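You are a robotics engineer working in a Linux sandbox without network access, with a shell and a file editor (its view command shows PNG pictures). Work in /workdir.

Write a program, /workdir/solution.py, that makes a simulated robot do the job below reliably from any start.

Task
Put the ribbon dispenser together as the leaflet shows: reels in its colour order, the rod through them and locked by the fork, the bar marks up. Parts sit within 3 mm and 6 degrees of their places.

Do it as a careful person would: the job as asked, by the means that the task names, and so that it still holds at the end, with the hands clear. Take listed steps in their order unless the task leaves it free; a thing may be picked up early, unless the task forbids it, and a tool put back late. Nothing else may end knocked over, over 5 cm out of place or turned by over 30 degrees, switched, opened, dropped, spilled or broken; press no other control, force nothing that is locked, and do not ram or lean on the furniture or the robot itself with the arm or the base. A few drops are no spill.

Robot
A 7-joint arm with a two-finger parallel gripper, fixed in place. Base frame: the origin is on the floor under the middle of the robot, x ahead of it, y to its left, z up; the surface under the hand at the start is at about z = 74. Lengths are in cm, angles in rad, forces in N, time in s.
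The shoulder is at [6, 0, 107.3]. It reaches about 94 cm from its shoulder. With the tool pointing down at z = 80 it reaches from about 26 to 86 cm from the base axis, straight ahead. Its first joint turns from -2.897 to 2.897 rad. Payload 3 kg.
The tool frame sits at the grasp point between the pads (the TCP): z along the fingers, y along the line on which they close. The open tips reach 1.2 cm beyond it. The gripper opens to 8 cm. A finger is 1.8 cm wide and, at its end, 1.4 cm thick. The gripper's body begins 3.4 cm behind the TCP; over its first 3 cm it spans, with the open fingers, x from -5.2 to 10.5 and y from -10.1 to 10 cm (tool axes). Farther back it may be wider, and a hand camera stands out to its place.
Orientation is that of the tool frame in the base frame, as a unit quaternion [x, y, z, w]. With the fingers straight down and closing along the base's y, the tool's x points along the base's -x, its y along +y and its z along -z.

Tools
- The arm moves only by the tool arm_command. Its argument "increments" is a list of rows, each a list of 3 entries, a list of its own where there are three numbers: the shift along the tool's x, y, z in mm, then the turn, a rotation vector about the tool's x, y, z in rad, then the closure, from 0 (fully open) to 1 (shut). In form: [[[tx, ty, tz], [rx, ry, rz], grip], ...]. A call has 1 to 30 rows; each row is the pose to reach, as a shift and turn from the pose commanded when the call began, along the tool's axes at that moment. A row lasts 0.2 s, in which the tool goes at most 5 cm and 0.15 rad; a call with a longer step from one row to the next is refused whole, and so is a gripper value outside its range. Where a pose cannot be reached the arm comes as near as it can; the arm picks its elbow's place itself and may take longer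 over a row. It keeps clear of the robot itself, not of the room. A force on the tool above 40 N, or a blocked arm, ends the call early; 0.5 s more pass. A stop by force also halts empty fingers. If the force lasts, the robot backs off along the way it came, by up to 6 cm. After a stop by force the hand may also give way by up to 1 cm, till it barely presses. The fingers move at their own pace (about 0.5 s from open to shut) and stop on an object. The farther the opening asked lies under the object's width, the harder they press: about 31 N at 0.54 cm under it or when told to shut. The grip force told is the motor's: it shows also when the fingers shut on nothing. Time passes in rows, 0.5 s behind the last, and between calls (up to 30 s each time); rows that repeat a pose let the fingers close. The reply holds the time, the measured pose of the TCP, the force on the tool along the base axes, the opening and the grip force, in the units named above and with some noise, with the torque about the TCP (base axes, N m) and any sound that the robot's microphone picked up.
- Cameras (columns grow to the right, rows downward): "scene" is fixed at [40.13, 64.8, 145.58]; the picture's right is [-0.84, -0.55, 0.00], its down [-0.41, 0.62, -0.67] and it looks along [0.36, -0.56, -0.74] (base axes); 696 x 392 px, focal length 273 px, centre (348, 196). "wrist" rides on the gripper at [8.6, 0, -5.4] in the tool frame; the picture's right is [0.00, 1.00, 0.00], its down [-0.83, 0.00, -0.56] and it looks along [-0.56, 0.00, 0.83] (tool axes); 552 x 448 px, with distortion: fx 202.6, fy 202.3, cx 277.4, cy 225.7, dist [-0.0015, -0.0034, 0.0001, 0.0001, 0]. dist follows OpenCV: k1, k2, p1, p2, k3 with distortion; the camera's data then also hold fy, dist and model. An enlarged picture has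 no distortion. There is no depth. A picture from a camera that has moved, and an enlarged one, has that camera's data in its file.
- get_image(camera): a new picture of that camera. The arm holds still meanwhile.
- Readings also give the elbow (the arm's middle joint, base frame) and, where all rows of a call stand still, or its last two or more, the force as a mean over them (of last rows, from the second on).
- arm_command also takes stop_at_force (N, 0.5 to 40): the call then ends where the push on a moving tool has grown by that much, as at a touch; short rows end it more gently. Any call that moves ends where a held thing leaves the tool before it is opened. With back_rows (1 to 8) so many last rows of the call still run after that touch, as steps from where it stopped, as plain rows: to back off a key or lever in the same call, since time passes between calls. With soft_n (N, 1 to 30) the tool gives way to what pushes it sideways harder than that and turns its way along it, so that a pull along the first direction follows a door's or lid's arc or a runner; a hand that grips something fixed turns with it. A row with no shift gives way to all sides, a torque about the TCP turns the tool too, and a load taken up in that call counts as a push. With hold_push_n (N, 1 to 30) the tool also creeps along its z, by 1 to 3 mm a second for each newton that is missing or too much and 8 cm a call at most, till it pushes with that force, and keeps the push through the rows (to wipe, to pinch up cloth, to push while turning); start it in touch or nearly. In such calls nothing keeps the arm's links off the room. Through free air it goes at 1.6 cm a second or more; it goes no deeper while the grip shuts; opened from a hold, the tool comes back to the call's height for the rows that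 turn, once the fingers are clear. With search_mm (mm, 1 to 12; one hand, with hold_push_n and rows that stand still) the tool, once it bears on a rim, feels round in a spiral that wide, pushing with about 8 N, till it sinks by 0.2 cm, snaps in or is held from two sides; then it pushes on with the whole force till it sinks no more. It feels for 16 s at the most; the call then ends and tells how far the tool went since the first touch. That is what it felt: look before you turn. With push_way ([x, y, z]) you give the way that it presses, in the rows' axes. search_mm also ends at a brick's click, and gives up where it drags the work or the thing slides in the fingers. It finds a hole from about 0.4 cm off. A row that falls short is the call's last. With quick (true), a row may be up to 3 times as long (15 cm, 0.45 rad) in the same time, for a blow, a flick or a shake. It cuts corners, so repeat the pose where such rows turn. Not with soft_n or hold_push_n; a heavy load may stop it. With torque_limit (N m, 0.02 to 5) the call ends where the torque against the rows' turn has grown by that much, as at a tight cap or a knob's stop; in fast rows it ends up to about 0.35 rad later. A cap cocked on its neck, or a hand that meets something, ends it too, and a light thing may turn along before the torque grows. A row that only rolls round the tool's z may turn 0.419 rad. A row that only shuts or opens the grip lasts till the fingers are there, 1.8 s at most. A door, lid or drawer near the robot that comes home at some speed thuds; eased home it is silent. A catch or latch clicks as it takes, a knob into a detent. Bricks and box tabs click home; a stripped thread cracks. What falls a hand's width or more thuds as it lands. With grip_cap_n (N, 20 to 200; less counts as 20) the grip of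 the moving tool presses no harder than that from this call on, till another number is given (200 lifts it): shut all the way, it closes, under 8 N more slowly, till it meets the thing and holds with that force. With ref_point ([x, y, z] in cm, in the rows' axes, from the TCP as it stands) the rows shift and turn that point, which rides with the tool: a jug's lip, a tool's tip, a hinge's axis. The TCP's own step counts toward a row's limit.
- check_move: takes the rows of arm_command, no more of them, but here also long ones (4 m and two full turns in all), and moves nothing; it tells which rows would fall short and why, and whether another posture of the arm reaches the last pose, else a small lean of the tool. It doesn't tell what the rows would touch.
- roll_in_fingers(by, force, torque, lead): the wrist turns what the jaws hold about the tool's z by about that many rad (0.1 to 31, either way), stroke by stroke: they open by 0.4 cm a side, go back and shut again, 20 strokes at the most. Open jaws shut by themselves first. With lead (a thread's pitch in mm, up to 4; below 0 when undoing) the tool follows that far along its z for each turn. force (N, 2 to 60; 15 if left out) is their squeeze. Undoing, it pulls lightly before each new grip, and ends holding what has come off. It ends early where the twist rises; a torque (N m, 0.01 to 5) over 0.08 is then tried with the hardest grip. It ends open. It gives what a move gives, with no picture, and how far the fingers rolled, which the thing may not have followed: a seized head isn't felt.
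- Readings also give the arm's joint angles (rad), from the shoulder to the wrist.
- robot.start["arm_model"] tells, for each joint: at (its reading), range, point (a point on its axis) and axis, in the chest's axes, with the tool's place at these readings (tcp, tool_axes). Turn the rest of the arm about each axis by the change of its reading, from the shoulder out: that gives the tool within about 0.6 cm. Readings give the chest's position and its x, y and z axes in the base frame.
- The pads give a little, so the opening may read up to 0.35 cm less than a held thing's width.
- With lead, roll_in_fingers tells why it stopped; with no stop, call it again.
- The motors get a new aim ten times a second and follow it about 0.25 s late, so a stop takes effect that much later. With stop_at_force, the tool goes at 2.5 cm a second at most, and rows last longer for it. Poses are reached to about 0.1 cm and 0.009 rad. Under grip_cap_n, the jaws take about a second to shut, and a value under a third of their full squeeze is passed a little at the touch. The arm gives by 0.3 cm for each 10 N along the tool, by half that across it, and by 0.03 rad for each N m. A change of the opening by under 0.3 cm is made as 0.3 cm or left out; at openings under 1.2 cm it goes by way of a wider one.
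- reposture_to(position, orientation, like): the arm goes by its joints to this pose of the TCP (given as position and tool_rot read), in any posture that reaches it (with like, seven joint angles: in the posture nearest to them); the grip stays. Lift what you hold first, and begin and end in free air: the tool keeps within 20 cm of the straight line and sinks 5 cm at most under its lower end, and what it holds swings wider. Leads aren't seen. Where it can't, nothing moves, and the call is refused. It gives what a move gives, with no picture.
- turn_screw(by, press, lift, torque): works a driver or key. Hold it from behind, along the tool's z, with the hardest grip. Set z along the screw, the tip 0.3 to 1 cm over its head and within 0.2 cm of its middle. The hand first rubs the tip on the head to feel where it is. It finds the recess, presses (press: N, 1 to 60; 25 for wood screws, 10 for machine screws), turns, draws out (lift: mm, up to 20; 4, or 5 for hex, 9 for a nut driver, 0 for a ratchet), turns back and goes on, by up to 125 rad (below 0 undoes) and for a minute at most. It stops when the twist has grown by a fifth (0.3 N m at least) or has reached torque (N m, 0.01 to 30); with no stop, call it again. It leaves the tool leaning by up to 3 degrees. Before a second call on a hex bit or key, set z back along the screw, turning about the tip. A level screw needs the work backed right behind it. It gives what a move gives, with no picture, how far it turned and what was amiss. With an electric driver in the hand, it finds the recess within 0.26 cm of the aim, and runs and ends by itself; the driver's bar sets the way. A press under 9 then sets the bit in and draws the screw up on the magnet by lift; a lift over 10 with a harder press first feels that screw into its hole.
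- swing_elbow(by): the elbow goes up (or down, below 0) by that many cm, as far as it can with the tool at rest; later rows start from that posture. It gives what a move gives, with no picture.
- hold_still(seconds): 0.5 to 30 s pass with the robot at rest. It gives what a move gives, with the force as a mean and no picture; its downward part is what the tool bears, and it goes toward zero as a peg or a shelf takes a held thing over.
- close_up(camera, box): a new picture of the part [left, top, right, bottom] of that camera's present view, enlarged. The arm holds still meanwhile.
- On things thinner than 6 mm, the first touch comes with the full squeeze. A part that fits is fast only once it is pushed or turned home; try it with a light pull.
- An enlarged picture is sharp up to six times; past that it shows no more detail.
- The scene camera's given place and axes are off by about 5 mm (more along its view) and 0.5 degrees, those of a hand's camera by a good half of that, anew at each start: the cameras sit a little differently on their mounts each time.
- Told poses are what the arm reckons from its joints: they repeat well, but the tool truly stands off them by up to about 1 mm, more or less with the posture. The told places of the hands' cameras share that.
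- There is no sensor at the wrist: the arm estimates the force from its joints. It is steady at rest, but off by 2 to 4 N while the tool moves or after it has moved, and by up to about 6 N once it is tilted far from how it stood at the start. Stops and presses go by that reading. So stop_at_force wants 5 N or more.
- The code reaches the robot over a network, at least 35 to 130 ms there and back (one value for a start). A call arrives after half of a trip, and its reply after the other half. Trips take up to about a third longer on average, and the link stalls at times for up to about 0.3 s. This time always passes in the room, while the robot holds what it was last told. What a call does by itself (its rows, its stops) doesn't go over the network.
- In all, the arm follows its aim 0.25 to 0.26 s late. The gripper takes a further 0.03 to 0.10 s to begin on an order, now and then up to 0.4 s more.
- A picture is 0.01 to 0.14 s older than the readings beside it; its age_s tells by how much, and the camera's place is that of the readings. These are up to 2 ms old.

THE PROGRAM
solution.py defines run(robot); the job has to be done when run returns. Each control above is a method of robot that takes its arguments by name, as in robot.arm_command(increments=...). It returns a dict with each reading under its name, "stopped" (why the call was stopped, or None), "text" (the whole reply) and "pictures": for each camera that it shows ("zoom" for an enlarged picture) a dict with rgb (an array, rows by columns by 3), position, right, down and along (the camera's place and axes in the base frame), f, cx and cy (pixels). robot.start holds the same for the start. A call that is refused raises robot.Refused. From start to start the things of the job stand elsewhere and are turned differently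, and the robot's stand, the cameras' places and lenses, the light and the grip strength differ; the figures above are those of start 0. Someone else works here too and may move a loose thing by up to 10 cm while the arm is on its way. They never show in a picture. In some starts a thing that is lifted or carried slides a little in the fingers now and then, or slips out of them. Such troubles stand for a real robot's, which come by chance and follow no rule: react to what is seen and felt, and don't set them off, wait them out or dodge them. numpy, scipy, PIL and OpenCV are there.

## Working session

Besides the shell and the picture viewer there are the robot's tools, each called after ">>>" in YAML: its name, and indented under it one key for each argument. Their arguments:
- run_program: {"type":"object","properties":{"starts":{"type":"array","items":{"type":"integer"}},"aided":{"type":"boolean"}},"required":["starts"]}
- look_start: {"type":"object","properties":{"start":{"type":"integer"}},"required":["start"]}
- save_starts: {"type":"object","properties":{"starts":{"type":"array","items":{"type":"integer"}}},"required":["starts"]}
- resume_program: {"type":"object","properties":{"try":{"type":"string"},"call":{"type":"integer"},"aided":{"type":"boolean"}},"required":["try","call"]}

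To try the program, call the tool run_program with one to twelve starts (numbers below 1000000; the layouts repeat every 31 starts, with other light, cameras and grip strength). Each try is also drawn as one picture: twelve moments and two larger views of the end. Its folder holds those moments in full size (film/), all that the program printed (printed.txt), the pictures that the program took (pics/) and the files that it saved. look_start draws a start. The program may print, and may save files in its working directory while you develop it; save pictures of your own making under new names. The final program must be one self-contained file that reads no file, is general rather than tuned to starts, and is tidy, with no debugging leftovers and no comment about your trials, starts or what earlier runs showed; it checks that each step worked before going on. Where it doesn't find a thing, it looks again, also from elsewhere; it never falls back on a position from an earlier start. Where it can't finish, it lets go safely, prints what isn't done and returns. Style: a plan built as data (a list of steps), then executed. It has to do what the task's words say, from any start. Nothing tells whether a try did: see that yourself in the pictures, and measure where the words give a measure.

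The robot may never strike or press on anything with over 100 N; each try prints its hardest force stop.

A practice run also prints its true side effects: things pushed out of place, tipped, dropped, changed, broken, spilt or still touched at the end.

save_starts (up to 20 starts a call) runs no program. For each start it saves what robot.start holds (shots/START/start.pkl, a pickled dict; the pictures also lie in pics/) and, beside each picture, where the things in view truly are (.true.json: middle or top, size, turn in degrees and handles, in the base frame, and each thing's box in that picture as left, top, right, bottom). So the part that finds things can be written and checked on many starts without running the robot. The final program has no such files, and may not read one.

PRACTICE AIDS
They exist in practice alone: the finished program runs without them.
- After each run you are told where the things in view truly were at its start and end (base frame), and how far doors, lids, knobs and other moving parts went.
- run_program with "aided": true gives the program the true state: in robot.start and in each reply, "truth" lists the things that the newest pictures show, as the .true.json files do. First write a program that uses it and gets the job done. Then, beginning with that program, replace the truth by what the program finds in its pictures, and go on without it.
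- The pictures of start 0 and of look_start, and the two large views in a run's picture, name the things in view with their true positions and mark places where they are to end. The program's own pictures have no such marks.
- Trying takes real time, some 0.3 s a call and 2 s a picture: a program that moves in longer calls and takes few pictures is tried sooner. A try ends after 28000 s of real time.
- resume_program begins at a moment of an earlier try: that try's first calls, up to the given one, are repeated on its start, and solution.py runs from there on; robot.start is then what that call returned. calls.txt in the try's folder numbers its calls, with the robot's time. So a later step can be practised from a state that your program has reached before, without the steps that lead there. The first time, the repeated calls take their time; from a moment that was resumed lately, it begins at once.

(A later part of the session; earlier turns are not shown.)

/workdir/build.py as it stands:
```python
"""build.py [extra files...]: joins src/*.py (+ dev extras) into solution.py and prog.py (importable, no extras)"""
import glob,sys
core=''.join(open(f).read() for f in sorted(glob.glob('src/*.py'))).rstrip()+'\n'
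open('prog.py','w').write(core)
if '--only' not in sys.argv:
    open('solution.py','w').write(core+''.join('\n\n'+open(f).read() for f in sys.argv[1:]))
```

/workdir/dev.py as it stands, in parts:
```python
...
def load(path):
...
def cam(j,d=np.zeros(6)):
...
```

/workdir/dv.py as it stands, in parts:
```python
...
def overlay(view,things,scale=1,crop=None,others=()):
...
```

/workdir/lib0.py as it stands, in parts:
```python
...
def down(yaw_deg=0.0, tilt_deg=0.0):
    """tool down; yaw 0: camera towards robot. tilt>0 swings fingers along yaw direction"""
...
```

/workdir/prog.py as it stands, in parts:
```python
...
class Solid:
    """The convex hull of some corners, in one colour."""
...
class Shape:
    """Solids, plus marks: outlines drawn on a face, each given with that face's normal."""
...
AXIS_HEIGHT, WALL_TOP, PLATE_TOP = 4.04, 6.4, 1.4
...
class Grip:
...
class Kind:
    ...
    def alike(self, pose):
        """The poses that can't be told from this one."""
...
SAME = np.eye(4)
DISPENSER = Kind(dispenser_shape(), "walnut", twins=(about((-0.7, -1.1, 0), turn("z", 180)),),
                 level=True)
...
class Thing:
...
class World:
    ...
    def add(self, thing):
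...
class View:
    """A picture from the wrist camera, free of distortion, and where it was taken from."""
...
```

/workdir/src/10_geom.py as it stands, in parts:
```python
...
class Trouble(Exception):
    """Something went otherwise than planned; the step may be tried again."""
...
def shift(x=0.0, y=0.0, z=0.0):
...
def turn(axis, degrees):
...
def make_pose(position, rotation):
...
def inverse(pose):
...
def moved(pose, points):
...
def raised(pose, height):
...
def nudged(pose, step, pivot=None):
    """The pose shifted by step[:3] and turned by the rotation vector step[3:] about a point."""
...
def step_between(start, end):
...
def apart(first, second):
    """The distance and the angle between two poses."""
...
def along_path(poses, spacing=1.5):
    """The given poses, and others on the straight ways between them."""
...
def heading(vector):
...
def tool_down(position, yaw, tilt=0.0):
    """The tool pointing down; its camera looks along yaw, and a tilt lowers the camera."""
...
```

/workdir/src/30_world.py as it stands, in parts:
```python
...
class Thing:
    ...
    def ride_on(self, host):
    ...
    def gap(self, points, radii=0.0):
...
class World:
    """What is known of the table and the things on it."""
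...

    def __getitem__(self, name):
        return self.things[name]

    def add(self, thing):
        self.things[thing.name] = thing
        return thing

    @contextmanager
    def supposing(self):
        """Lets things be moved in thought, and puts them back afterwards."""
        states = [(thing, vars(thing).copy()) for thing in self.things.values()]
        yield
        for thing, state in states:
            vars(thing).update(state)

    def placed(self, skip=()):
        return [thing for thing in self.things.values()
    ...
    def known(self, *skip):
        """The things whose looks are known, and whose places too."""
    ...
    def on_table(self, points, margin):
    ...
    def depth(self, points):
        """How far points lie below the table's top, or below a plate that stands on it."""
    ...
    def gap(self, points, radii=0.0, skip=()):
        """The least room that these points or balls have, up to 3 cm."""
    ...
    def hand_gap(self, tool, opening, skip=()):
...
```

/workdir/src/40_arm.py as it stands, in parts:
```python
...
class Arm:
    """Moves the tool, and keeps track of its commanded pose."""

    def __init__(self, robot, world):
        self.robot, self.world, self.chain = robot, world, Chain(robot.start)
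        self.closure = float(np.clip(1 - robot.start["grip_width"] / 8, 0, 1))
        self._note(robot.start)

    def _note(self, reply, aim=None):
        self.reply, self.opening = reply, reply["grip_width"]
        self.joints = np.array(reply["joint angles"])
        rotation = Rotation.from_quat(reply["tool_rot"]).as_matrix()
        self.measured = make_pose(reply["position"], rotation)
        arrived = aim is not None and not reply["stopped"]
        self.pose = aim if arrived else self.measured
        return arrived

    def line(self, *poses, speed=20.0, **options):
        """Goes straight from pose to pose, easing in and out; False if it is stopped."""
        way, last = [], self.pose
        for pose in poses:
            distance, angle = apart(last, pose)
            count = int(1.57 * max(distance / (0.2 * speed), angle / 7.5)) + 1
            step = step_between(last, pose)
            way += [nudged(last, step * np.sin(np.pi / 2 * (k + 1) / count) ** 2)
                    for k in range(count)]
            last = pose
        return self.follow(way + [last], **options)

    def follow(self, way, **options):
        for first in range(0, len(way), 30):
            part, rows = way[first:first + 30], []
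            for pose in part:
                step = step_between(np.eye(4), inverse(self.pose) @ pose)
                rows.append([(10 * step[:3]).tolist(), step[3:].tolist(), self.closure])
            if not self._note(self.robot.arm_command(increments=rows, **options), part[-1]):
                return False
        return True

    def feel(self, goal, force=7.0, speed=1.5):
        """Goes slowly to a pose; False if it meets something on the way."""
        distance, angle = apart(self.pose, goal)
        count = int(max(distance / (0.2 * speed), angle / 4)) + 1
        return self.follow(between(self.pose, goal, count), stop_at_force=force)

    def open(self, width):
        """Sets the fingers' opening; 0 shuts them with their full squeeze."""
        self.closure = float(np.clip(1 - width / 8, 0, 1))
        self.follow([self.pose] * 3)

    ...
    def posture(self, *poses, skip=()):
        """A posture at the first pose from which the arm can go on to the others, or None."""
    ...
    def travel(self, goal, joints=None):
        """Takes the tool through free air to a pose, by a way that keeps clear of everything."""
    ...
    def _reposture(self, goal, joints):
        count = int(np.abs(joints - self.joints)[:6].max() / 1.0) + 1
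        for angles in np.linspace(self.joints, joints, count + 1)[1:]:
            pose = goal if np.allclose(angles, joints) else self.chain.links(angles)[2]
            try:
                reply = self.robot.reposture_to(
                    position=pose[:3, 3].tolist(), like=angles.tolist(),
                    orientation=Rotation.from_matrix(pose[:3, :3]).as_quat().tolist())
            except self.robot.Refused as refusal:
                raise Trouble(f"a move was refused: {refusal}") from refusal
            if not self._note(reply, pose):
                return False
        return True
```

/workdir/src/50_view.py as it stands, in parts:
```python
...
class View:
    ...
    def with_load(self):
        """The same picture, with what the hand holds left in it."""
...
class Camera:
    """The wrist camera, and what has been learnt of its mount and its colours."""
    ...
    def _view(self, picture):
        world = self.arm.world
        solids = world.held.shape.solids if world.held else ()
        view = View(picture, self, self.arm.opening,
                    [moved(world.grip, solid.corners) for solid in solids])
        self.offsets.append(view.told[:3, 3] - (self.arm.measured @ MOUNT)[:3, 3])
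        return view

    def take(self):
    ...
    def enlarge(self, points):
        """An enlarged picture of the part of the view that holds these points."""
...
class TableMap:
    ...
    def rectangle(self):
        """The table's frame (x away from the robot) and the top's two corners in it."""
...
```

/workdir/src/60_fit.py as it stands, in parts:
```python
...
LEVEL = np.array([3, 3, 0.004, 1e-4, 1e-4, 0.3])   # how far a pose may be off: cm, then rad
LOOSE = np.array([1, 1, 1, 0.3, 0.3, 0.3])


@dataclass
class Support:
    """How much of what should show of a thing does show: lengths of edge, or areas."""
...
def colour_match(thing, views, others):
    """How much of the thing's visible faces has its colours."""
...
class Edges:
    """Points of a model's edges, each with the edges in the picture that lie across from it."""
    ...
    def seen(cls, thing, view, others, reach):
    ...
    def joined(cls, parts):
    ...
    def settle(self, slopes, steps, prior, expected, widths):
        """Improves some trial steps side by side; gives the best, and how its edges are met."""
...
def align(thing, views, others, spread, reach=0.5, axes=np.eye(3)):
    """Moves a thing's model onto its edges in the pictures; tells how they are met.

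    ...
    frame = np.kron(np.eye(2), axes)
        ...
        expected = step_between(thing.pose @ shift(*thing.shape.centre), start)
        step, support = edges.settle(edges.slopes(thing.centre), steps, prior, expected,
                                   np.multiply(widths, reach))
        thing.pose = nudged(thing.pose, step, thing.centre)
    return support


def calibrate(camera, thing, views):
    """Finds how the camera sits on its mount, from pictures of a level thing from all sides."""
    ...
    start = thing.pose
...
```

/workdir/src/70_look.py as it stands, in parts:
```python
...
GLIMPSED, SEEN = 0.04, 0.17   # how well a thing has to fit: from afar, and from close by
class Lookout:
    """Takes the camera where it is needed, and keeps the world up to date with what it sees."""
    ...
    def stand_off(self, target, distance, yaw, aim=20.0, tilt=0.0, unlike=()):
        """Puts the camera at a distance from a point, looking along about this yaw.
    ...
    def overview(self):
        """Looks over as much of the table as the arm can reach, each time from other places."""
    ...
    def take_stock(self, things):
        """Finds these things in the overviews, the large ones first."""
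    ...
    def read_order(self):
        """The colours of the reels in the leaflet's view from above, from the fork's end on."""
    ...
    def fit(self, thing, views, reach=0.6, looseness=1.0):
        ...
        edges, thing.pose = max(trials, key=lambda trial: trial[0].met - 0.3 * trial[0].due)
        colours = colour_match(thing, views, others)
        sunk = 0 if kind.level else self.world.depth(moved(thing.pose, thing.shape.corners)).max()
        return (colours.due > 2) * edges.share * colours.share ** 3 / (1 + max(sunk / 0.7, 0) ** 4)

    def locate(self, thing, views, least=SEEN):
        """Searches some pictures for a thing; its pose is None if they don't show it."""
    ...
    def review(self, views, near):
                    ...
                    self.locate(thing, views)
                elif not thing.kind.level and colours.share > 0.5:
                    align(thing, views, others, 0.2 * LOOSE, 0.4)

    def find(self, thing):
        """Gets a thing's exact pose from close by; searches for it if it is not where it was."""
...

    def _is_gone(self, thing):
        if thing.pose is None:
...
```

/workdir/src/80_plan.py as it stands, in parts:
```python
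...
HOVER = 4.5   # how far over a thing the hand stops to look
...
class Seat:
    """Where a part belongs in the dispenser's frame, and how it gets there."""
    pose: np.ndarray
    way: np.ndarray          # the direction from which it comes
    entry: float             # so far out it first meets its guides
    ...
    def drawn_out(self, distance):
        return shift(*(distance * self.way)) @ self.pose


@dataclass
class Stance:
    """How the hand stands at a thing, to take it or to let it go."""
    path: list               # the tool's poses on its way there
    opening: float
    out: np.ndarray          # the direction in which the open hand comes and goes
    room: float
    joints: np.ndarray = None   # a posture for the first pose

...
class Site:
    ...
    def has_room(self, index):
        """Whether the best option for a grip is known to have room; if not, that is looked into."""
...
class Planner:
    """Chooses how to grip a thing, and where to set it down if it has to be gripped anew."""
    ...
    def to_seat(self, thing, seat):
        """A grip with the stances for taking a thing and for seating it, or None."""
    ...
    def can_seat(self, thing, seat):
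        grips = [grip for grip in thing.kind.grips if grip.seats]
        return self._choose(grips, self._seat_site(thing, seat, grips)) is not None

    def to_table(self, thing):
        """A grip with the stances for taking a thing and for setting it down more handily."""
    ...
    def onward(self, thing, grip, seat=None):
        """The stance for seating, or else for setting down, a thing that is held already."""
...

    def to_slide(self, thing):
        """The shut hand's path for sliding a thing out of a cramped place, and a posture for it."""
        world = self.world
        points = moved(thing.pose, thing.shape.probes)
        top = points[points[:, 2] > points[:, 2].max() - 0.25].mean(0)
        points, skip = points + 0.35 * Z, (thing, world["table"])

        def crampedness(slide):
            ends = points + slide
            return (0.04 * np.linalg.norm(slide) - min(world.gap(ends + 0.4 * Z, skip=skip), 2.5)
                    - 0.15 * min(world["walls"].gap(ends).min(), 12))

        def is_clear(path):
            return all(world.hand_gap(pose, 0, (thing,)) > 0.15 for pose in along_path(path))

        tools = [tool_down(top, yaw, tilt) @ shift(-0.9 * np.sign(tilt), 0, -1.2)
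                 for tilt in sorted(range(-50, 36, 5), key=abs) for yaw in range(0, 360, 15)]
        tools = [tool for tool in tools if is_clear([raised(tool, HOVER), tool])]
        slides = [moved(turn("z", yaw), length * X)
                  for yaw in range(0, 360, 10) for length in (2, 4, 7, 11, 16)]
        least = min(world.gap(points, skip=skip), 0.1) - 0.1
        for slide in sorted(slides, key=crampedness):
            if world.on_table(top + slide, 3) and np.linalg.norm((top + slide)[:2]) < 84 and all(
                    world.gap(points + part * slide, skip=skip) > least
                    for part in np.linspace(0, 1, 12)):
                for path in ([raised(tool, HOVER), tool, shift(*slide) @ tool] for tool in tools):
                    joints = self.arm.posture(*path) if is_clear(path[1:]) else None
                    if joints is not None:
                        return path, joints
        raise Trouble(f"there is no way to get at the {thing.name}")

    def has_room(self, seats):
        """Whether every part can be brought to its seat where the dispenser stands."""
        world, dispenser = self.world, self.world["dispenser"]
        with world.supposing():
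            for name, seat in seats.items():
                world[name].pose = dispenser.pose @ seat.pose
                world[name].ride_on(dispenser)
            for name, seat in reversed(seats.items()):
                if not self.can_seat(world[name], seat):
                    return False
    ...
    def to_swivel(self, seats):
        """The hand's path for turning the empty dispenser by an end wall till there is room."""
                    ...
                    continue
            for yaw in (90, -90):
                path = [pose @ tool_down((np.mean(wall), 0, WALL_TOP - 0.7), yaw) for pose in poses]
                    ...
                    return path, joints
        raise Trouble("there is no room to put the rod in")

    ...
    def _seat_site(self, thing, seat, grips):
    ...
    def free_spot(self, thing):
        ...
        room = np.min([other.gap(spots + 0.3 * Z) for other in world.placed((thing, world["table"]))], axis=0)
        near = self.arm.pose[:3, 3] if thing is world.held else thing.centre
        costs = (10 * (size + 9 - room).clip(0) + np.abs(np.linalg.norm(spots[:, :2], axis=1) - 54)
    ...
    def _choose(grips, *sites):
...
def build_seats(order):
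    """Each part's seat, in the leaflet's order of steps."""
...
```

```bash
cd /workdir; python3 - <<'EOF'
p='/workdir/src/80_plan.py'; s=open(p).read()
old=s[s.index('    def to_slide('):s.index('    def has_room(self, seats)')]
new='''    def to_slide(self, thing):
        """The shut hand's path for sliding a thing out of a cramped place, and a posture for it."""
        world, centre = self.world, thing.centre
        points, skip = moved(thing.pose, thing.shape.probes), (thing, world["table"])

        def room(slide, height):
            return world.gap(points + slide + height * Z, skip=skip)

        def crampedness(slide):
            return (0.04 * np.linalg.norm(slide) - min(room(slide, 0.75), 2.5)
                    - 0.15 * min(world["walls"].gap(points + slide).min(), 12))

        slides = [moved(turn("z", yaw), length * X)
                  for yaw in range(0, 360, 10) for length in (2, 4, 7, 11, 16)]
        least = min(room(0, 0.35), 0.1) - 0.1
        slides = [slide for slide in sorted(slides, key=crampedness)
                  if world.on_table(centre + slide, 2) and np.linalg.norm((centre + slide)[:2]) < 86
                  and all(room(part * slide, 0.35) > least for part in np.linspace(0, 1, 12))]
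        for spot in sorted(points[::len(points) // 8], key=lambda p: np.linalg.norm(p - centre)):
            spot = 0.75 * spot + 0.25 * centre
            spot[2] = points[np.linalg.norm((points - spot)[:, :2], axis=1) < 1, 2].max()
            tools = [tool_down(spot, yaw, tilt) @ shift(-0.9 * np.sign(tilt), 0, -1.2)
                     for tilt in sorted(range(-50, 36, 5), key=abs) for yaw in range(0, 360, 15)]
            tools = [tool for tool in tools if self._is_clear([tool, raised(tool, HOVER)], thing)]
            move = self._first_clear(([raised(tool, HOVER), tool, shift(*slide) @ tool]
                                      for slide in slides[:12] for tool in tools), thing)
            if move:
                return move
        raise Trouble(f"there is no way to get at the {thing.name}")

    def to_press(self, thing, seat):
        """The shut hand's path for pressing a part home, and a posture for it."""
        frame, paths = self.world["dispenser"].pose, []
        out = seat.misses(thing, frame)[0] + 0.6
        end = moved(seat.pose, (thing.shape.corners @ seat.way).max() * seat.way)
        for yaw in (0, 180, 90, 270):
            fingertip = moved(tool_down((0, 0, 0), yaw), rectangle(0.9, 1.6, 1.2))
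            home = frame @ tool_down(end - (fingertip @ seat.way).min() * seat.way, yaw)
            start = shift(*(out * frame[:3, :3] @ seat.way)) @ home
            paths.append([raised(start, HOVER), start, home])
        move = self._first_clear(paths, thing)
        if move is None:
            raise Trouble(f"there is no way to press the {thing.name} home")
        return move

    def _is_clear(self, path, thing, opening=0):
        return all(self.world.hand_gap(pose, opening, (thing,)) > 0.15 for pose in along_path(path))

    def _first_clear(self, paths, thing, opening=0):
        for path in paths:
            joints = self.arm.posture(*path) if self._is_clear(path, thing, opening) else None
            if joints is not None:
                return path, joints
        return None

'''
s=s.replace(old,new)
old=s[s.index('            for yaw in (90, -90):'):s.index('        raise Trouble("there is no room to put')]
new='''            holds = [tool_down((np.mean(wall), 0, WALL_TOP - 0.7), yaw) for yaw in (90, -90)]
            paths = [[pose @ hold for pose in (raised(start, HOVER), *poses)] for hold in holds]
            move = self._first_clear(paths, dispenser, 4)
            if move:
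                return move
'''
s=s.replace(old,new)
s=s.replace('''        return self._choose(grips, self._seat_site(thing, seat, grips)) is not None
''','''        move = self._choose(grips, self._seat_site(thing, seat, grips))
        return move is not None and move[1].tool[2, 2] < -0.99
''')
s=s.replace('''        return shift(*(distance * self.way)) @ self.pose
''','''        return shift(*(distance * self.way)) @ self.pose

    def misses(self, thing, frame):
        """How far a part is drawn out of this seat, how far aside, and by what angle turned."""
        local = inverse(frame) @ thing.pose
        offset = local[:3, 3] - self.pose[:3, 3]
        axes = [X] if thing.kind.round else [X, Y, Z]
        angle = min(max(np.degrees(np.arccos(min(axis @ pose[:3, :3] @ axis, 1))) for axis in axes)
                    for pose in thing.kind.alike(local))
        return offset @ self.way, np.linalg.norm(np.cross(offset, self.way)), angle
''')
s=s.replace('''    pose: np.ndarray
    way:''','''    pose: np.ndarray         # never turned
    way:''')
open(p,'w').write(s)

p='/workdir/src/40_arm.py'; s=open(p).read()
old=s[s.index('    def _note('):s.index('    def line(')]
new='''    def _note(self, reply):
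        """Takes in the readings; False if the call was stopped."""
        world, self.reply, self.opening = self.world, reply, reply["grip_width"]
        self.joints = np.array(reply["joint angles"])
        self.pose = make_pose(reply["position"], Rotation.from_quat(reply["tool_rot"]).as_matrix())
        if world.held and self.opening < 0.15:
            raise Trouble(f"the {world.lose(self.pose).name} has slipped out of the fingers")
        return not reply["stopped"]

'''
s=s.replace(old,new).replace("increments=rows, **options), part[-1]):","increments=rows, **options)):").replace("self._note(reply, pose)","self._note(reply)")
s=s.replace('"""Moves the tool, and keeps track of its commanded pose."""','"""Moves the tool, and keeps its newest readings."""')
old=s[s.index('    def feel('):s.index('    def open(')]
new='''    def feel(self, goal, force=7.0, care=(0.0, 0.8)):
        """Goes slowly to a pose; False if it meets something on the way.

        It goes slowest while its distance from the goal lies in the range of care."""
        (distance, angle), step = apart(self.pose, goal), step_between(self.pose, goal)
        left, way = distance + angle / 10, []
        while left > 0:
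            left = max(left - (0.2 if care[0] <= left < care[1] + 0.5 else 0.5), 0)
            way.append(nudged(self.pose, step * (1 - left / (distance + angle / 10))))
        return self.follow(way, stop_at_force=force)

'''
s=s.replace(old,new)
open(p,'w').write(s)
p='/workdir/src/50_view.py'; s=open(p).read(); s=s.replace('self.arm.measured','self.arm.pose'); open(p,'w').write(s)
p='/workdir/src/30_world.py'; s=open(p).read()
s=s.replace('''    @contextmanager
''','''    def release(self, tool):
        """Leaves the held thing where the hand has it."""
        thing, self.held = self.held, None
        thing.pose = tool @ self.grip
        return thing

    def lose(self, tool):
        """Takes the held thing to have fallen straight down."""
        thing = self.release(tool)
        thing.pose = raised(thing.pose, self.depth(moved(thing.pose, thing.shape.corners)).max())
        return thing

    @contextmanager
''')
open(p,'w').write(s)

p='/workdir/src/70_look.py'; s=open(p).read()
old=s[s.index('        colours = colour_match(thing, views, others)\n        sunk'):s.index('    def locate(')]
new='''        return self.quality(thing, views, edges)

    def quality(self, thing, views, edges):
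        colours = colour_match(thing, views, self.world.known(thing))
        sunk = self.world.depth(moved(thing.pose, thing.shape.corners)).max() * (not thing.kind.level)
        return (colours.due > 2) * edges.share * colours.share ** 3 / (1 + max(sunk / 0.7, 0) ** 4)

'''
s=s.replace(old,new)
s=s.replace('''                elif not thing.kind.level and colours.share > 0.5:
                    align(thing, views, others, 0.2 * LOOSE, 0.4)
''','''                elif colours.share > 0.5:
                    align(thing, views, others, 0.2 * (LEVEL if thing.kind.level else LOOSE), 0.4)
''')
s=s.replace('''    def _is_gone(''','''    def confirm(self, thing, views):
        """Looks closely from where the hand is, to see that a thing is still as views show it."""
        others, start = self.world.known(thing), thing.pose
        view = self.camera.enlarge(moved(thing.pose, 1.15 * thing.shape.corners))
        align(thing, [view, *views], others, 0.15 * (LEVEL if thing.kind.level else LOOSE), 0.4)
        if self.quality(thing, [view], support(thing, [view], others)) < SEEN:
            thing.pose = start
            raise Trouble(f"the {thing.name} is no longer where it was")

    def check_grip(self, view, looseness=1.0):
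        """Corrects the held thing's pose in the hand by a picture."""
        thing, tool, views = self.world.held, view.tool, [view.with_load()]
        thing.pose = tool @ self.world.grip
        edges = align(thing, views, [], looseness * IN_HAND, 0.8 * looseness, tool[:3, :3])
        if self.quality(thing, views, edges) < SEEN:
            raise Trouble(f"the {thing.name} doesn't lie in the hand as it should")
        self.world.grip = inverse(tool) @ thing.pose

    def check_dispenser(self, view, looseness=1.0):
        dispenser = self.world["dispenser"]
        others, start = self.world.known(dispenser), dispenser.pose
        edges = align(dispenser, [view], others, 0.1 * looseness * LEVEL, 0.6 * looseness)
        if self.quality(dispenser, [view], edges) < SEEN:
            dispenser.pose = start
            self.find(dispenser)
            raise Trouble("the dispenser is no longer where it was")

    def _is_gone(''')
open(p,'w').write(s)
p='/workdir/src/60_fit.py'; s=open(p).read()
s=s.replace('''LOOSE = np.array([1, 1, 1, 0.3, 0.3, 0.3])
''','''LOOSE = np.array([1, 1, 1, 0.3, 0.3, 0.3])
IN_HAND = np.array([0.4, 0.08, 0.4, 0.02, 0.15, 0.02])   # along the tool's axes
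''')
s=s.replace('''def calibrate(camera, thing''','''def support(thing, views, others):
    """How well a thing's edges are met as it stands."""
    edges = Edges.joined([Edges.seen(thing, view, others, 0.2) for view in views])
    misses = edges.offsets / np.hypot(edges.blur, 0.03)[:, None]
    return Support((edges.strengths * np.exp(-0.5 * misses ** 2)).max(1) @ edges.weights,
                   edges.weights.sum())


def calibrate(camera, thing''')
s=s.replace('step, support = edges.settle(','step, met = edges.settle(').replace('    return support\n','    return met\n')
open(p,'w').write(s)
EOF
cat > src/90_work.py <<'EOF'
# ---------------------------------------------------------------------------------- working

class Fitter:
    """Does the steps of the plan.

    A step returns True once it has seen that its aim is met; till then it does one thing
    toward it at each call."""

    def __init__(self, robot):
        self.world = World()
        self.arm = Arm(robot, self.world)
        self.camera = Camera(robot, self.arm)
        self.lookout = Lookout(self.world, self.arm, self.camera)
        self.planner = Planner(self.world, self.arm)
        self.seats = {}
        self.grip = None     # how the held thing was taken
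        self.pressed = []    # the parts that have been pressed already

    def survey(self):
        things = [thing for thing in self.world.things.values() if thing.kind]
        self.lookout.overview()
        self.lookout.take_stock([thing for thing in things if thing.kind.level])
        self.lookout.calibrate()
        self.lookout.take_stock([thing for thing in things if thing.kind is not DISPENSER])
        return True

    def read_leaflet(self):
        self.seats = build_seats(self.lookout.read_order())
        return True

    def make_room(self):
        """Turns the dispenser if the rod or the hand could not get to it as it stands."""
        arm, dispenser = self.arm, self.world["dispenser"]
        if self.planner.has_room(self.seats):
            return True
        views = self.lookout.find(dispenser)
        (hover, hold, *path), joints = self.planner.to_swivel(self.seats)
        arm.open(4)
        arm.travel(hover, joints)
        self.lookout.confirm(dispenser, views)
        if arm.feel(hold):
            arm.open(0)
            arm.follow([raised(pose, 0.2) for pose in along_path([hold, *path], 0.8)] + path[-1:])
            arm.open(4)
            dispenser.pose = arm.pose @ inverse(hold) @ dispenser.pose
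        arm.line(raised(arm.pose, HOVER))
        self.lookout.find(dispenser)
        return False

    def install(self, name):
        """Brings a part to its seat."""
        world, planner = self.world, self.planner
        thing, seat, dispenser = world[name], self.seats[name], world["dispenser"]
        if world.held:
            self._carry_on(thing, seat)
            return False
        views = self.lookout.find(thing)
        if dispenser.pose is None:
            self.lookout.find(dispenser)
        out, aside, angle = seat.misses(thing, dispenser.pose)
        thing.ride_on(dispenser if np.hypot(out, aside) < 0.25 and angle < 4 else None)
        if thing.host:
            return True
        if 0.15 < out < max(seat.releases) + 1.5 and aside < 0.5 and angle < 8:
            self._press(thing, seat)
        elif move := planner.to_seat(thing, seat):
            self._take(thing, views, *move[:2])
            self._insert(seat, move[2])
        elif move := planner.to_table(thing):
            self._take(thing, views, *move[:2])
            self._set_down(move[2])
        else:
            self._slide(thing, views)
        return False

    def finish(self):
        """Lets go of what the hand holds, and takes the hand away."""
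        world = self.world
        if world.held:
            self._carry_on(world.held)
        self.arm.open(8)
        self.lookout.stand_off(world.hub, 40, heading(world.hub))
        return True

    # Ways of handling a part

    def _take(self, thing, views, grip, stance):
        arm, world, planned = self.arm, self.world, thing.pose
        arm.open(stance.opening)
        arm.travel(stance.path[0], stance.joints)
        self.lookout.confirm(thing, views)
        wanted = thing.pose @ inverse(planned) @ stance.tool
        tool = raised(wanted, max(0, stance.tool[2, 3] + 0.08 - stance.room - wanted[2, 3]))
        hover = shift(*(HOVER * stance.out)) @ tool
        arrived = arm.line(hover) and arm.feel(tool)
        if arrived:
            arm.open(0)
        if not arrived or abs(arm.opening + 0.05 - grip.width) > 0.33:
            self._withdraw(stance)
            raise Trouble(f"the fingers didn't close on the {thing.name}")
        world.held, self.grip = thing, grip
        world.grip = inverse(tool) @ wanted @ inverse(grip.tool)
        if not arm.feel(raised(tool, HOVER), 15, care=(HOVER, HOVER)):
            raise Trouble(f"the {thing.name} is caught")

    def _withdraw(self, stance):
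        if self.world.held:
            self.world.release(self.arm.pose)
        self.arm.open(stance.opening)
        self.arm.line(shift(*(HOVER * stance.out)) @ self.arm.pose, speed=8)

    def _carry_on(self, thing, seat=None):
        """Goes on with a thing that is in the hand already: to its seat, or else to the table."""
        grip = Grip(inverse(self.world.grip), self.grip.width, 0, False)
        stance = seat and self.grip.seats and self.planner.onward(thing, grip, seat)
        self.grip = grip
        if stance:
            return self._insert(seat, stance)
        stance = self.planner.onward(thing, grip)
        if stance is None:
            raise Trouble(f"there is no way to set the {thing.name} down")
        return self._set_down(stance)

    def _set_down(self, stance):
        arm = self.arm
        arm.travel(stance.path[0], stance.joints)
        arm.feel(raised(stance.tool, -1.0), 5, care=(0, 1.5))
        self._withdraw(stance)

    def _insert(self, seat, stance):
        arm, world, dispenser = self.arm, self.world, self.world["dispenser"]
        thing = world.held
        _, outside, inside = (inverse(dispenser.pose) @ pose @ inverse(self.grip.tool)
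                              for pose in stance.path)
        release = (inside[:3, 3] - seat.pose[:3, 3]) @ seat.way

        def tool(pose, offset=0 * X):
            return dispenser.pose @ shift(*offset) @ pose @ inverse(world.grip)

        arm.travel(stance.path[0], stance.joints)
        view = self.camera.take()
        self.lookout.check_grip(view)
        self.lookout.check_dispenser(view)
        slid, turned = apart(world.grip, inverse(self.grip.tool))
        if slid > 0.4 or turned > 8:
            raise Trouble(f"the {thing.name} has slid in the fingers")
        arm.line(tool(outside), speed=8)
        view = self.camera.enlarge(np.vstack([moved(dispenser.pose @ pose, thing.shape.corners)
                                              for pose in (outside, seat.pose)]))
        self.lookout.check_grip(view, 0.4)
        self.lookout.check_dispenser(view, 0.4)
        beyond = 0.2 * (release == 0)
        rim = seat.entry - release + beyond
        for aside in np.multiply.outer((0, 0.11, -0.11, 0.22, -0.22, 0.33, -0.33), seat.tight):
            arm.line(tool(outside, aside), speed=8)
            arm.feel(tool(inside, aside - beyond * seat.way), care=(rim - 1.8, rim))
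            thing.pose = arm.pose @ world.grip
            if seat.misses(thing, dispenser.pose)[0] < release + 0.35:
                self._withdraw(stance)
                thing.pose = dispenser.pose @ inside
                return
            arm.line(tool(outside, aside), speed=8)
        arm.line(stance.path[0], speed=8)
        raise Trouble(f"the {thing.name} doesn't go in")

    def _press(self, thing, seat):
        arm, dispenser = self.arm, self.world["dispenser"]
        (hover, start, home), joints = self.planner.to_press(thing, seat)
        force = 25 if thing in self.pressed else 8
        self.pressed.append(thing)
        arm.travel(hover, joints)
        arm.open(0)
        self.lookout.check_dispenser(self.camera.take())
        beyond = shift(*(-0.04 * force * dispenser.pose[:3, :3] @ seat.way)) @ home
        if arm.feel(start):
            arm.feel(beyond, force, care=(0, 1.5))
            thing.pose = shift(*(arm.pose - home)[:3, 3]) @ dispenser.pose @ seat.pose
        arm.line(start, hover, speed=8)
        arm.open(8)

    def _slide(self, thing, views):
        """Draws a thing along under the fingertips."""
        arm = self.arm
        (hover, start, end), joints = self.planner.to_slide(thing)
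        arm.open(0)
        arm.travel(hover, joints)
        if not arm.feel(raised(start, -0.5), 5, care=(0, 1.2)):
            first, slide = arm.pose, (end - start)[:3, 3]
            way = list(along_path([first, shift(*slide) @ first], 0.6))
            arm.follow(way[:1] * 2 + way, hold_push_n=5, push_way=(-first[2, :3]).tolist())
            thing.pose = shift(*(arm.pose - first)[:2, 3]) @ thing.pose
        arm.line(raised(arm.pose, HOVER), speed=8)
        arm.open(8)


TRIES = 14   # how often a step is called before it is given up


def execute(steps):
    """Does the steps in turn; gives those that are left undone."""
    for number, (words, step, *arguments) in enumerate(steps):
        for _ in range(TRIES):
            try:
                if step(*arguments):
                    break
            except Trouble as trouble:
                print(f"{words}: {trouble}")
        else:
            return steps[number:]
    return []


def run(robot):
    fitter = Fitter(robot)
    undone = execute([("look over the table", fitter.survey),
                      ("read the leaflet", fitter.read_leaflet)])
    if undone:
        undone.append(("put the dispenser together",))
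    else:
        undone = execute([("make room round the dispenser", fitter.make_room),
                          *((f"fit the {name}", fitter.install, name) for name in fitter.seats)])
    undone += execute([("take the hand away", fitter.finish)])
    print("Not done: " + "; ".join(step[0] for step in undone) if undone else "Done.")
EOF
python3 build.py --only; python3 t3.py 0 13 11 2>&1 | cut -c1-200; cat collect.py | head -40
```

```text
== 0
   rod  TABLE w2.4 c0.6 10/-0 r0.16>12/-0 r0.46; SEAT w0.9 c0.0 2/0 r0.20>-0/0 r0.46 short 3.0 1.1s
   fork  SLIDE [-16.   0.] lean30; TABLE w5.2 c1.5 27/-2 r0.11>30/0 r0.12; SEAT w2.4 c1.1 -50/-0 r0.24>40/-0 r0.45 short 1.8 7.1s
== 13
   swivel [ 6. 20.] 23.2s
   rod  SEAT w0.9 c0.0 -0/0 r0.60>0/-0 r0.46 short 3.0 0.1s
   fork  SLIDE [-4.  0.] lean25; SLIDE [-2.  0.] lean30; SLIDE [-7.  1.] lean30; SLIDE [ 0. 11.] lean20; SEAT w2.4 c0.8 13/-3 r0.10>-80/-0 r0.45 short 0.9 9.3s
== 11
   swivel [ 7. 20.] 38.3s
   rod  TABLE w2.8 c1.0 30/-1 r0.16>-0/-2 r0.16; SEAT w0.9 c0.0 2/0 r0.20>0/-15 r0.31 short 3.0 0.6s
   fork  TABLE w5.2 c1.5 2/-3 r0.18>0/0 r0.45; SEAT w2.4 c0.8 30/0 r0.12>-60/0 r0.45 short 0.9 2.4s
import pickle
def run(robot):
    world=World(); arm=Arm(robot,world); cam=Camera(robot,arm); look=Lookout(world,arm,cam)
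    world.add(Thing("column",Shape([lathe(2,[(0,13),(120,13)],None,(6,0,0),12)]),np.eye(4)))
    truth={}; log=[]
    def eat(r):
        T=r.get('truth') or []
        for t in (T['things'] if isinstance(T,dict) else T): truth[(t['name'],tuple(t['centre']))]=t
    eat(robot.start)
    gi,cu=robot.get_image,robot.close_up
    tag=['over']
    class Rb:
        def get_image(s,**k):
            r=gi(**k); eat(r); log.append((tag[0],r['pictures']['wrist'],arm.opening,arm.pose,arm.measured,arm.joints)); return r
        def close_up(s,**k):
            r=cu(**k); log.append((tag[0]+'_zoom',r['pictures']['zoom'],arm.opening,arm.pose,arm.measured,arm.joints)); return r
    cam.robot=Rb()
    try:
        look.overview()
        find=lambda n:[t for t in truth.values() if n in t['name']]
        F=world['table'].pose; ty=heading(F[:3,0])
        world.add(Thing('back',Shape([box((82,110),(-60,100),(0,25))]),F))
        d=find('dispenser')[0]; D=shift(*d['centre'][:2],74)@turn('z',d['yaw'])@shift(.7,1.1,0)
        dis=world.add(Thing('dispenser',dispenser_shape(),D))
        tag[0]='disp'
        for y in (-90,0,90,180):
            look.stand_off(dis.centre,21,heading(dis.centre)+y,aim=25); cam.take(); cam.enlarge(moved(D,dis.shape.corners))
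        tag[0]='leaflet'
        lf=find('leaflet')
        if lf:
            c=np.array(lf[0]['centre']); look.stand_off(c,42,ty,aim=35,tilt=20); cam.take(); cam.enlarge(c+np.array([moved(turn('z',ty),p) for p in[(-6,-20,-13),(0,-10,0)]]))
        reels=sorted(find('ribbon re')+find('purple'),key=lambda t:-t['tilt'])
        for t in find('fork')+find('rod')+find('divider')[:1]+find('bar')+reels[:3]:
            tag[0]=t['name']; c=np.array(t['centre'])
            for y in (-45,45):
                look.stand_off(c,24 if t['size'][0]>10 else 17,heading(c)+y); cam.take()
    except Trouble as e: print('TROUBLE',e)
    print(len(log),'pictures', arm.reply['time_s']); print([t['name'] for t in truth.values()])
    pickle.dump(dict(start=dict(robot.start),log=log,truth=list(truth.values())),open('data.pkl','wb'))
```

```bash
cd /workdir; cat > hook.py <<'EOF'
import pickle,time,traceback,os
_run=run
def run(robot):
    np.set_printoptions(precision=2,suppress=True,linewidth=200)
    f=open('log.txt','w'); S=dict(n=0,t=0,truth=[],F=None); snaps=[]; T0=time.time()
    def log(*a): print('%4d %5.0f'%(S['n'],S['t']),*a,file=f,flush=True)
    class Proxy:
        start=robot.start; Refused=robot.Refused
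        def __getattr__(s,name):
            def call(**k):
                r=getattr(robot,name)(**k); S['n']+=1; S['t']=r.get('time_s',S['t'])
                if name in('get_image','close_up'):
                    T=r.get('truth') or []; S['truth']=T['things'] if isinstance(T,dict) else T
                    F=S['F']; W=F.world
                    snaps.append(dict(n=S['n'],opening=F.arm.opening,pose=F.arm.pose,held=W.held and W.held.name,grip=W.grip,error=F.camera.error,offset=F.camera.offset,wood=F.camera.wood,poses={t.name:t.pose for t in W.things.values() if t.kind},hosts=[t.name for t in W.things.values() if t.host],truth=S['truth'],pic={k:v for k,v in r['pictures']['zoom' if name=='close_up' else 'wrist'].items() if k!='rgb'}))
                if r.get('stopped'): log('     stopped:',r['stopped'][:90],r['position'],r['ft_force'])
                return r
            return call
    def err(t,pose=None):
        pose=t.pose if pose is None else pose
        if pose is None: return 'None'
        key={'divi':'divider','disp':'n disp'}.get(t.name[:4],'n reel' if 'reel' in t.name else t.name)
        c=moved(pose,t.shape.centre); cand=[x for x in S['truth'] if key in x['name']]
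        if not cand: return str(c)
        x=min(cand,key=lambda x:np.linalg.norm(c-x['centre'])); return '%s err%s'%(c,c-x['centre'])
    def wrap(cls,name,after=None,before=None):
        g=getattr(cls,name)
        def w(s,*a,**k):
            if before: log(before(s,*a,**k))
            try: r=g(s,*a,**k)
            except Trouble as e:
                if not hasattr(e,'seen'): log('!!',name,e); e.seen=1
                raise
            if after:
                m=after(s,r,*a,**k)
                if m: log(m)
            return r
        setattr(cls,name,w)
    def st(x): t=x.tool; return '%.0f/%.0f r%.2f'%(np.degrees(np.arcsin(-t[2,0])),np.degrees(np.arcsin(t[2,1])),x.room)
    def q(s,r,t,v,e): S['q']='q%.2f(e%.2f)'%(r,e.share)
    wrap(Lookout,'quality',q)
    wrap(Lookout,'find',lambda s,r,t:'  find %s %s'%(t.name,err(t)))
    wrap(Lookout,'locate',lambda s,r,t,*a:None if r else '  not located '+t.name)
    wrap(Lookout,'confirm',lambda s,r,t,v:'  confirm %s %s'%(err(t),S['q']))
    def g(s,r,v,*a):
        d=step_between(inverse(S['F'].grip.tool),s.world.grip); return '  grip %s %s %s %s'%(d[:3],np.degrees(d[3:]).round(1),S['q'],err(s.world.held).split('err')[-1])
    wrap(Lookout,'check_grip',g)
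    wrap(Lookout,'check_dispenser',lambda s,r,*a:'  disp %s yaw %.2f %s'%(s.world['dispenser'].pose[:3,3],heading(s.world['dispenser'].pose[:3,0]),S['q']))
    wrap(Lookout,'calibrate',lambda s,r:'calibrated %s table %.2f'%(step_between(SAME,s.camera.error)*(1,1,1,57,57,57),s.world.table_top))
    wrap(Lookout,'take_stock',lambda s,r,t:'stock, missing %s'%[x.name for x in t if x.pose is None])
    wrap(Lookout,'read_order',lambda s,r:'order %s'%r)
    wrap(Seat,'misses',lambda s,r,t,fr:'  misses %s %s'%(np.array(r),(inverse(fr)@t.pose)[:3,3]-s.pose[:3,3]) if r[1]<3 else None)
    wrap(Fitter,'install',before=lambda s,n:'INSTALL '+n)
    wrap(Fitter,'_take',lambda s,r,*a:'  took %.2f'%s.arm.opening,lambda s,t,v,g,x:'  take w%.2f c%.1f %s'%(g.width,g.cost,st(x)))
    wrap(Fitter,'_insert',before=lambda s,seat,x:'  insert '+st(x))
    wrap(Fitter,'_set_down',before=lambda s,x:'  set down %s %s'%(st(x),x.tool[:3,3]))
    for n in('_press','_slide','make_room','finish','survey'): wrap(Fitter,n,before=lambda s,*a,n=n:'  '+n)
    init=Fitter.__init__
    def keep(s,r): S['F']=s; init(s,r)
    Fitter.__init__=keep
    try: _run(Proxy())
    except Exception: log(traceback.format_exc()); print(traceback.format_exc()[-600:])
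    W=S['F'].world
    pickle.dump(dict(snaps=snaps,world={T.name:(T.pose,None if T.kind else [s.corners for s in T.shape.solids]) for T in W.things.values()}),open('snaps.pkl','wb'))
    print('calls',S['n'],'pictures',len(snaps),'robot s',round(S['t']),'real s',round(time.time()-T0))
EOF
python3 build.py hook.py
```

```text
(no output)
```

>>> run_program:
  starts: [10]
  aided: true

```text
start 10: the program ran to its end; ended at 304 s after 136 calls; force stops 0; side effects: none; picture: runs/012_start10/film.png
truly, at the start (base frame, cm): ribbon dispenser middle [40.0, 45.4, 77.2], turned 147.0 degrees; ribbon reel middle [23.1, 64.8, 77.2], turned -45.0 degrees; ribbon reel middle [34.0, 67.5, 77.2], turned -45.0 degrees; ribbon reel middle [19.1, 82.0, 75.1], turned -27.0 degrees; ribbon reel middle [19.0, 68.9, 77.2], turned -45.0 degrees; ribbon reel middle [29.9, 71.6, 77.2], turned -45.0 degrees; reel divider middle [64.1, 45.5, 76.8], turned -38.0 degrees; reel divider middle [66.8, 43.3, 76.8], turned -38.0 degrees; reel divider middle [69.6, 41.2, 76.8], turned -38.0 degrees; reel divider middle [72.3, 39.0, 76.8], turned -38.0 degrees; reel rod middle [66.3, 30.1, 76.8], turned -38.0 degrees; locking fork middle [75.8, 36.2, 77.4], turned -38.0 degrees; measuring bar middle [55.5, 28.1, 74.7], turned -54.0 degrees; parts board middle [69.7, 35.7, 75.6], turned -38.0 degrees
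truly, at the end (base frame, cm): ribbon dispenser middle [40.0, 45.4, 77.2], turned 147.0 degrees; ribbon reel middle [23.1, 64.8, 77.2], turned -45.0 degrees; ribbon reel middle [34.0, 67.5, 77.2], turned -45.0 degrees; ribbon reel middle [19.1, 82.0, 75.1], turned -27.0 degrees; ribbon reel middle [19.0, 68.9, 77.2], turned -45.0 degrees; ribbon reel middle [29.9, 71.6, 77.2], turned -45.0 degrees; reel divider middle [62.6, 44.8, 76.8], turned -35.0 degrees; reel divider middle [65.7, 42.8, 76.8], turned -35.0 degrees; reel divider middle [68.6, 40.8, 76.8], turned -35.0 degrees; reel divider middle [71.4, 38.7, 76.8], turned -35.0 degrees; reel rod middle [65.9, 29.5, 76.8], turned -35.0 degrees; locking fork middle [75.1, 36.1, 77.4], turned -35.0 degrees; measuring bar middle [55.5, 28.1, 74.7], turned -54.0 degrees; purple ribbon reel middle [27.2, 60.7, 77.2], turned -45.0 degrees
fit the divider 1: there is no way to get at the divider 1
fit the divider 1: there is no way to get at the divider 1
fit the divider 1: there is no way to get at the divider 1
fit the divider 1: there is no way to get at the divider 1
fit the divider 1: there is no way to get at the divider 1
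fit the divider 1: there is no way to get at the divider 1
fit the divider 1: there is no way to get at the divider 1
fit the divider 1: there is no way to get at the divider 1
fit the divider 1: there is no way to get at the divider 1
fit the divider 1: there is no way to get at the divider 1
fit the divider 1: there is no way to get at the divider 1
Not done: fit the divider 1; fit the divider 2; fit the divider 3; fit the divider 4; fit the red reel; fit the pink reel; fit the yellow reel; fit the green reel; fit the blue reel; fit the rod; fit the fork; fit the bar
calls 136 pictures 49 robot s 304 real s 289
```

```bash
cd /workdir; head -50 runs/012_start10/log.txt | cut -c1-170
```

```text
   0     0   survey
   6     7 stock, missing []
  10    17   find dispenser [39.76 45.42 77.21] err[-0.24  0.02  0.01]
  18    30 calibrated [ 0.03  0.05  0.77  0.2  -0.13 -0.09] table 73.99
  18    30 stock, missing []
  21    51 order ['red', 'pink', 'yellow', 'green', 'blue']
  21    51   make_room
  21    51 INSTALL divider 1
  29    64   find divider 1 [70.52 56.68 75.39] err[ 6.42 11.18 -1.41]
  29    64   _slide
  29    64 !! _slide there is no way to get at the divider 1
  29    64 INSTALL divider 1
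  33    75   find divider 1 [70.56 56.51 75.55] err[ 6.46 11.01 -1.25]
  33    75   _slide
  33    75 !! _slide there is no way to get at the divider 1
  33    75 INSTALL divider 1
  37    84   find divider 1 [70.49 56.45 75.71] err[ 6.39 10.95 -1.09]
  37    84   _slide
  42   103      stopped: stopped in row 15: the force on the tool changed by as much as was asked; the commanded po [67.71, 57.24, 77.43] [0.8, 1.7, 1.4]
  45   111 INSTALL divider 1
  56   128   find divider 1 [63.19 66.39 78.48] err[ 0.59 21.59  1.68]
  56   128   _slide
  61   148      stopped: stopped in row 15: the force on the tool changed by as much as was asked; the commanded po [60.81, 66.33, 79.09] [-0.1, -0.3, 3.1]
  64   155 INSTALL divider 1
  76   171   find divider 1 [62.93 66.04 78.01] err[ 0.33 21.24  1.21]
  76   171   _slide
  81   186      stopped: stopped in row 14: the force on the tool changed by as much as was asked; the commanded po [63.04, 65.8, 81.3] [0.8, 1.1, 2.2]
  84   192 INSTALL divider 1
  96   210   find divider 1 [63.03 67.23 75.89] err[ 0.43 22.43 -0.91]
  96   210   _slide
  96   210 !! _slide there is no way to get at the divider 1
  96   210 INSTALL divider 1
 105   228   find divider 1 [54.38 75.27 74.65] err[-8.22 30.47 -2.15]
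 105   228   _slide
 105   228 !! _slide there is no way to get at the divider 1
 105   228 INSTALL divider 1
 109   238   find divider 1 [54.48 75.42 74.49] err[-8.12 30.62 -2.31]
 109   238   _slide
 109   238 !! _slide there is no way to get at the divider 1
 109   238 INSTALL divider 1
 113   248   find divider 1 [54.56 75.58 74.37] err[-8.04 30.78 -2.43]
 113   248   _slide
 113   248 !! _slide there is no way to get at the divider 1
 113   248 INSTALL divider 1
 117   257   find divider 1 [54.51 75.52 74.4 ] err[-8.09 30.72 -2.4 ]
 117   257   _slide
 117   257 !! _slide there is no way to get at the divider 1
 117   257 INSTALL divider 1
 121   267   find divider 1 [54.5  75.53 74.38] err[-8.1  30.73 -2.42]
 121   267   _slide
```

View /workdir/runs/012_start10/film.png

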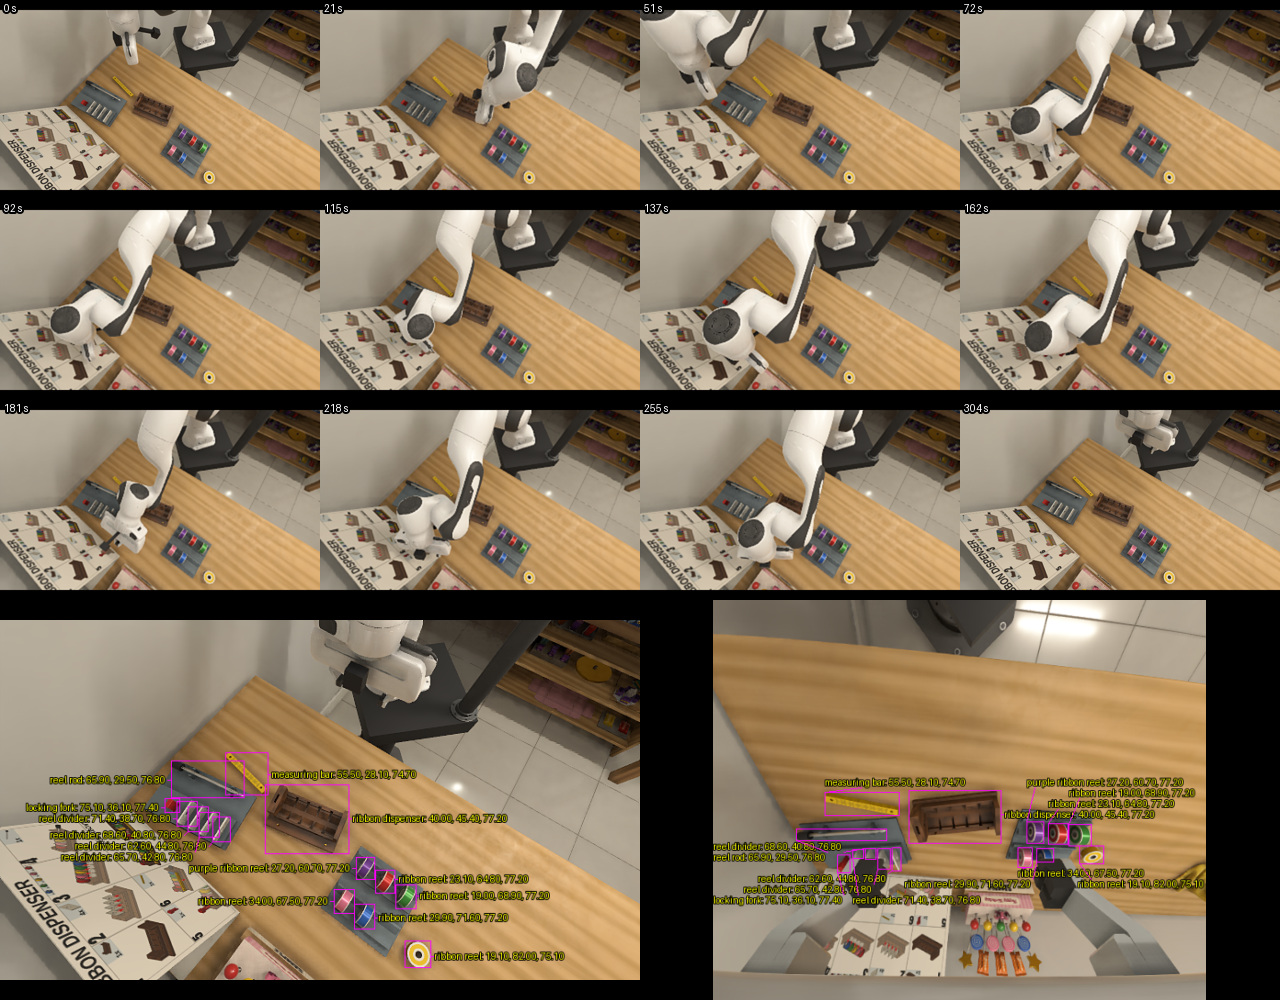

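```bash
cd /workdir; cat >> dv.py <<'EOF'
class Run:
    """a logged try: R=Run('012_start10'); R.at(n) -> view, with R.world set as it was then"""
    def __init__(s,name):
        s.dir=glob.glob(f'/workdir/runs/{name}*')[0]; d=pickle.load(open(s.dir+'/snaps.pkl','rb')); s.snaps={x['n']:x for x in d['snaps']}
        s.start=pickle.load(open('/workdir/shots/0/start.pkl','rb')); s.world=W=World()
        for name,(pose,solids) in d['world'].items():
            if name not in W.things: W.add(Thing(name,Shape([Solid(c,'ink' if name=='clutter' else None) for c in solids]),pose,berth=.3 if name=='walls' else 0))
        t=W['table']; W.hub=moved(t.pose,(45,max(0,t.shape.low[1]+45),0)); W.table_top=t.pose[2,3]
        s.arm=Arm(s,W); s.cam=Camera(s,s.arm); s.look=Lookout(W,s.arm,s.cam); s.cam.doubt=.12; s.planner=Planner(W,s.arm)
        last=d['snaps'][-1]; s.cam.error,s.cam.offset,s.cam.wood=last['error'],last['offset'],last['wood']
    def view(s,n):
        x=s.snaps[n]; f=glob.glob(f'{s.dir}/pics/{n:03d}_*.png')[0]; pic=dict(x['pic'],rgb=cv2.imread(f)[...,::-1].copy())
        return View(pic,s.cam,x['opening'],[moved(x['grip'],so.corners) for so in s.world[x['held']].shape.solids] if x['held'] else [])
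    def at(s,n):
        x=s.snaps[n]; W=s.world
        for k,p in x['poses'].items(): W[k].host=None; W[k].pose=p
        for k in x['hosts']: W[k].ride_on(W['dispenser'])
        W.held=x['held'] and W[x['held']]; W.grip=x['grip']; s.arm.pose=x['pose']; s.arm.opening=x['opening']; s.truth=x['truth']
        return s.view(n)
def tile(ims,cols=2,path='/tmp/a.png'):
    h=max(i.shape[0] for i in ims); w=max(i.shape[1] for i in ims); ims=[np.pad(i,((0,h-i.shape[0]),(0,w-i.shape[1]),(0,0))) for i in ims]
    ims+=[ims[0]*0]*(-len(ims)%cols); cv2.imwrite(path,np.vstack([np.hstack(ims[k:k+cols]) for k in range(0,len(ims),cols)])[...,::-1])
EOF
cat > /tmp/g.py <<'EOF'
import sys; sys.path.insert(0,'/workdir')
from dv import *
print({n:step_between(SAME,c[1])[:3].round(2).tolist() for n,c in pickle.load(open('cal.pkl','rb')).items()})
R=Run('012'); print(list(R.snaps)[:16]); ims=[]
for n in list(R.snaps)[:14]:
    if n in (2,4,6) or n>18: 
        R.at(23); v=R.view(n); ims.append(overlay(v,R.world.known()))
R.at(23); print({t.name:t.centre.round(1).tolist() for t in R.world.known()})
tile(ims[:6],3)
EOF
python3 /tmp/g.py
```

```text
{0: [0.24, 0.05, -0.13], 1: [-0.1, 0.17, 0.2], 3: [0.11, -0.11, 0.13], 4: [-0.12, 0.2, 0.22], 6: [0.09, -0.22, -0.21], 7: [0.18, 0.07, 0.24], 10: [0.03, 0.07, 0.73], 11: [-0.36, -0.09, -0.6], 12: [-0.48, 0.27, -0.08], 13: [-0.03, 0.04, 0.44], 14: [-0.1, 0.04, -0.14], 19: [0.05, 0.18, 0.26]}
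[2, 4, 6, 8, 10, 12, 14, 16, 18, 20, 21, 23, 25, 27, 29, 31]Traceback (most recent call last):
  File "/tmp/g.py", line 7, in <module>
    R.at(23); v=R.view(n); ims.append(overlay(v,R.world.known()))
    ~~~~^^^^
  File "/workdir/dv.py", line 102, in at
    return s.view(n)
           ~~~~~~^^^
  File "/workdir/dv.py", line 95, in view
    x=s.snaps[n]; f=glob.glob(f'{s.dir}/pics/{n:03d}_*.png')[0]; pic=dict(x['pic'],rgb=cv2.imread(f)[...,::-1].copy())
                    ~~~~~~~~~~~~~~~~~~~~~~~~~~~~~~~~~~~~~~~~^^^
IndexError: list index out of range
```

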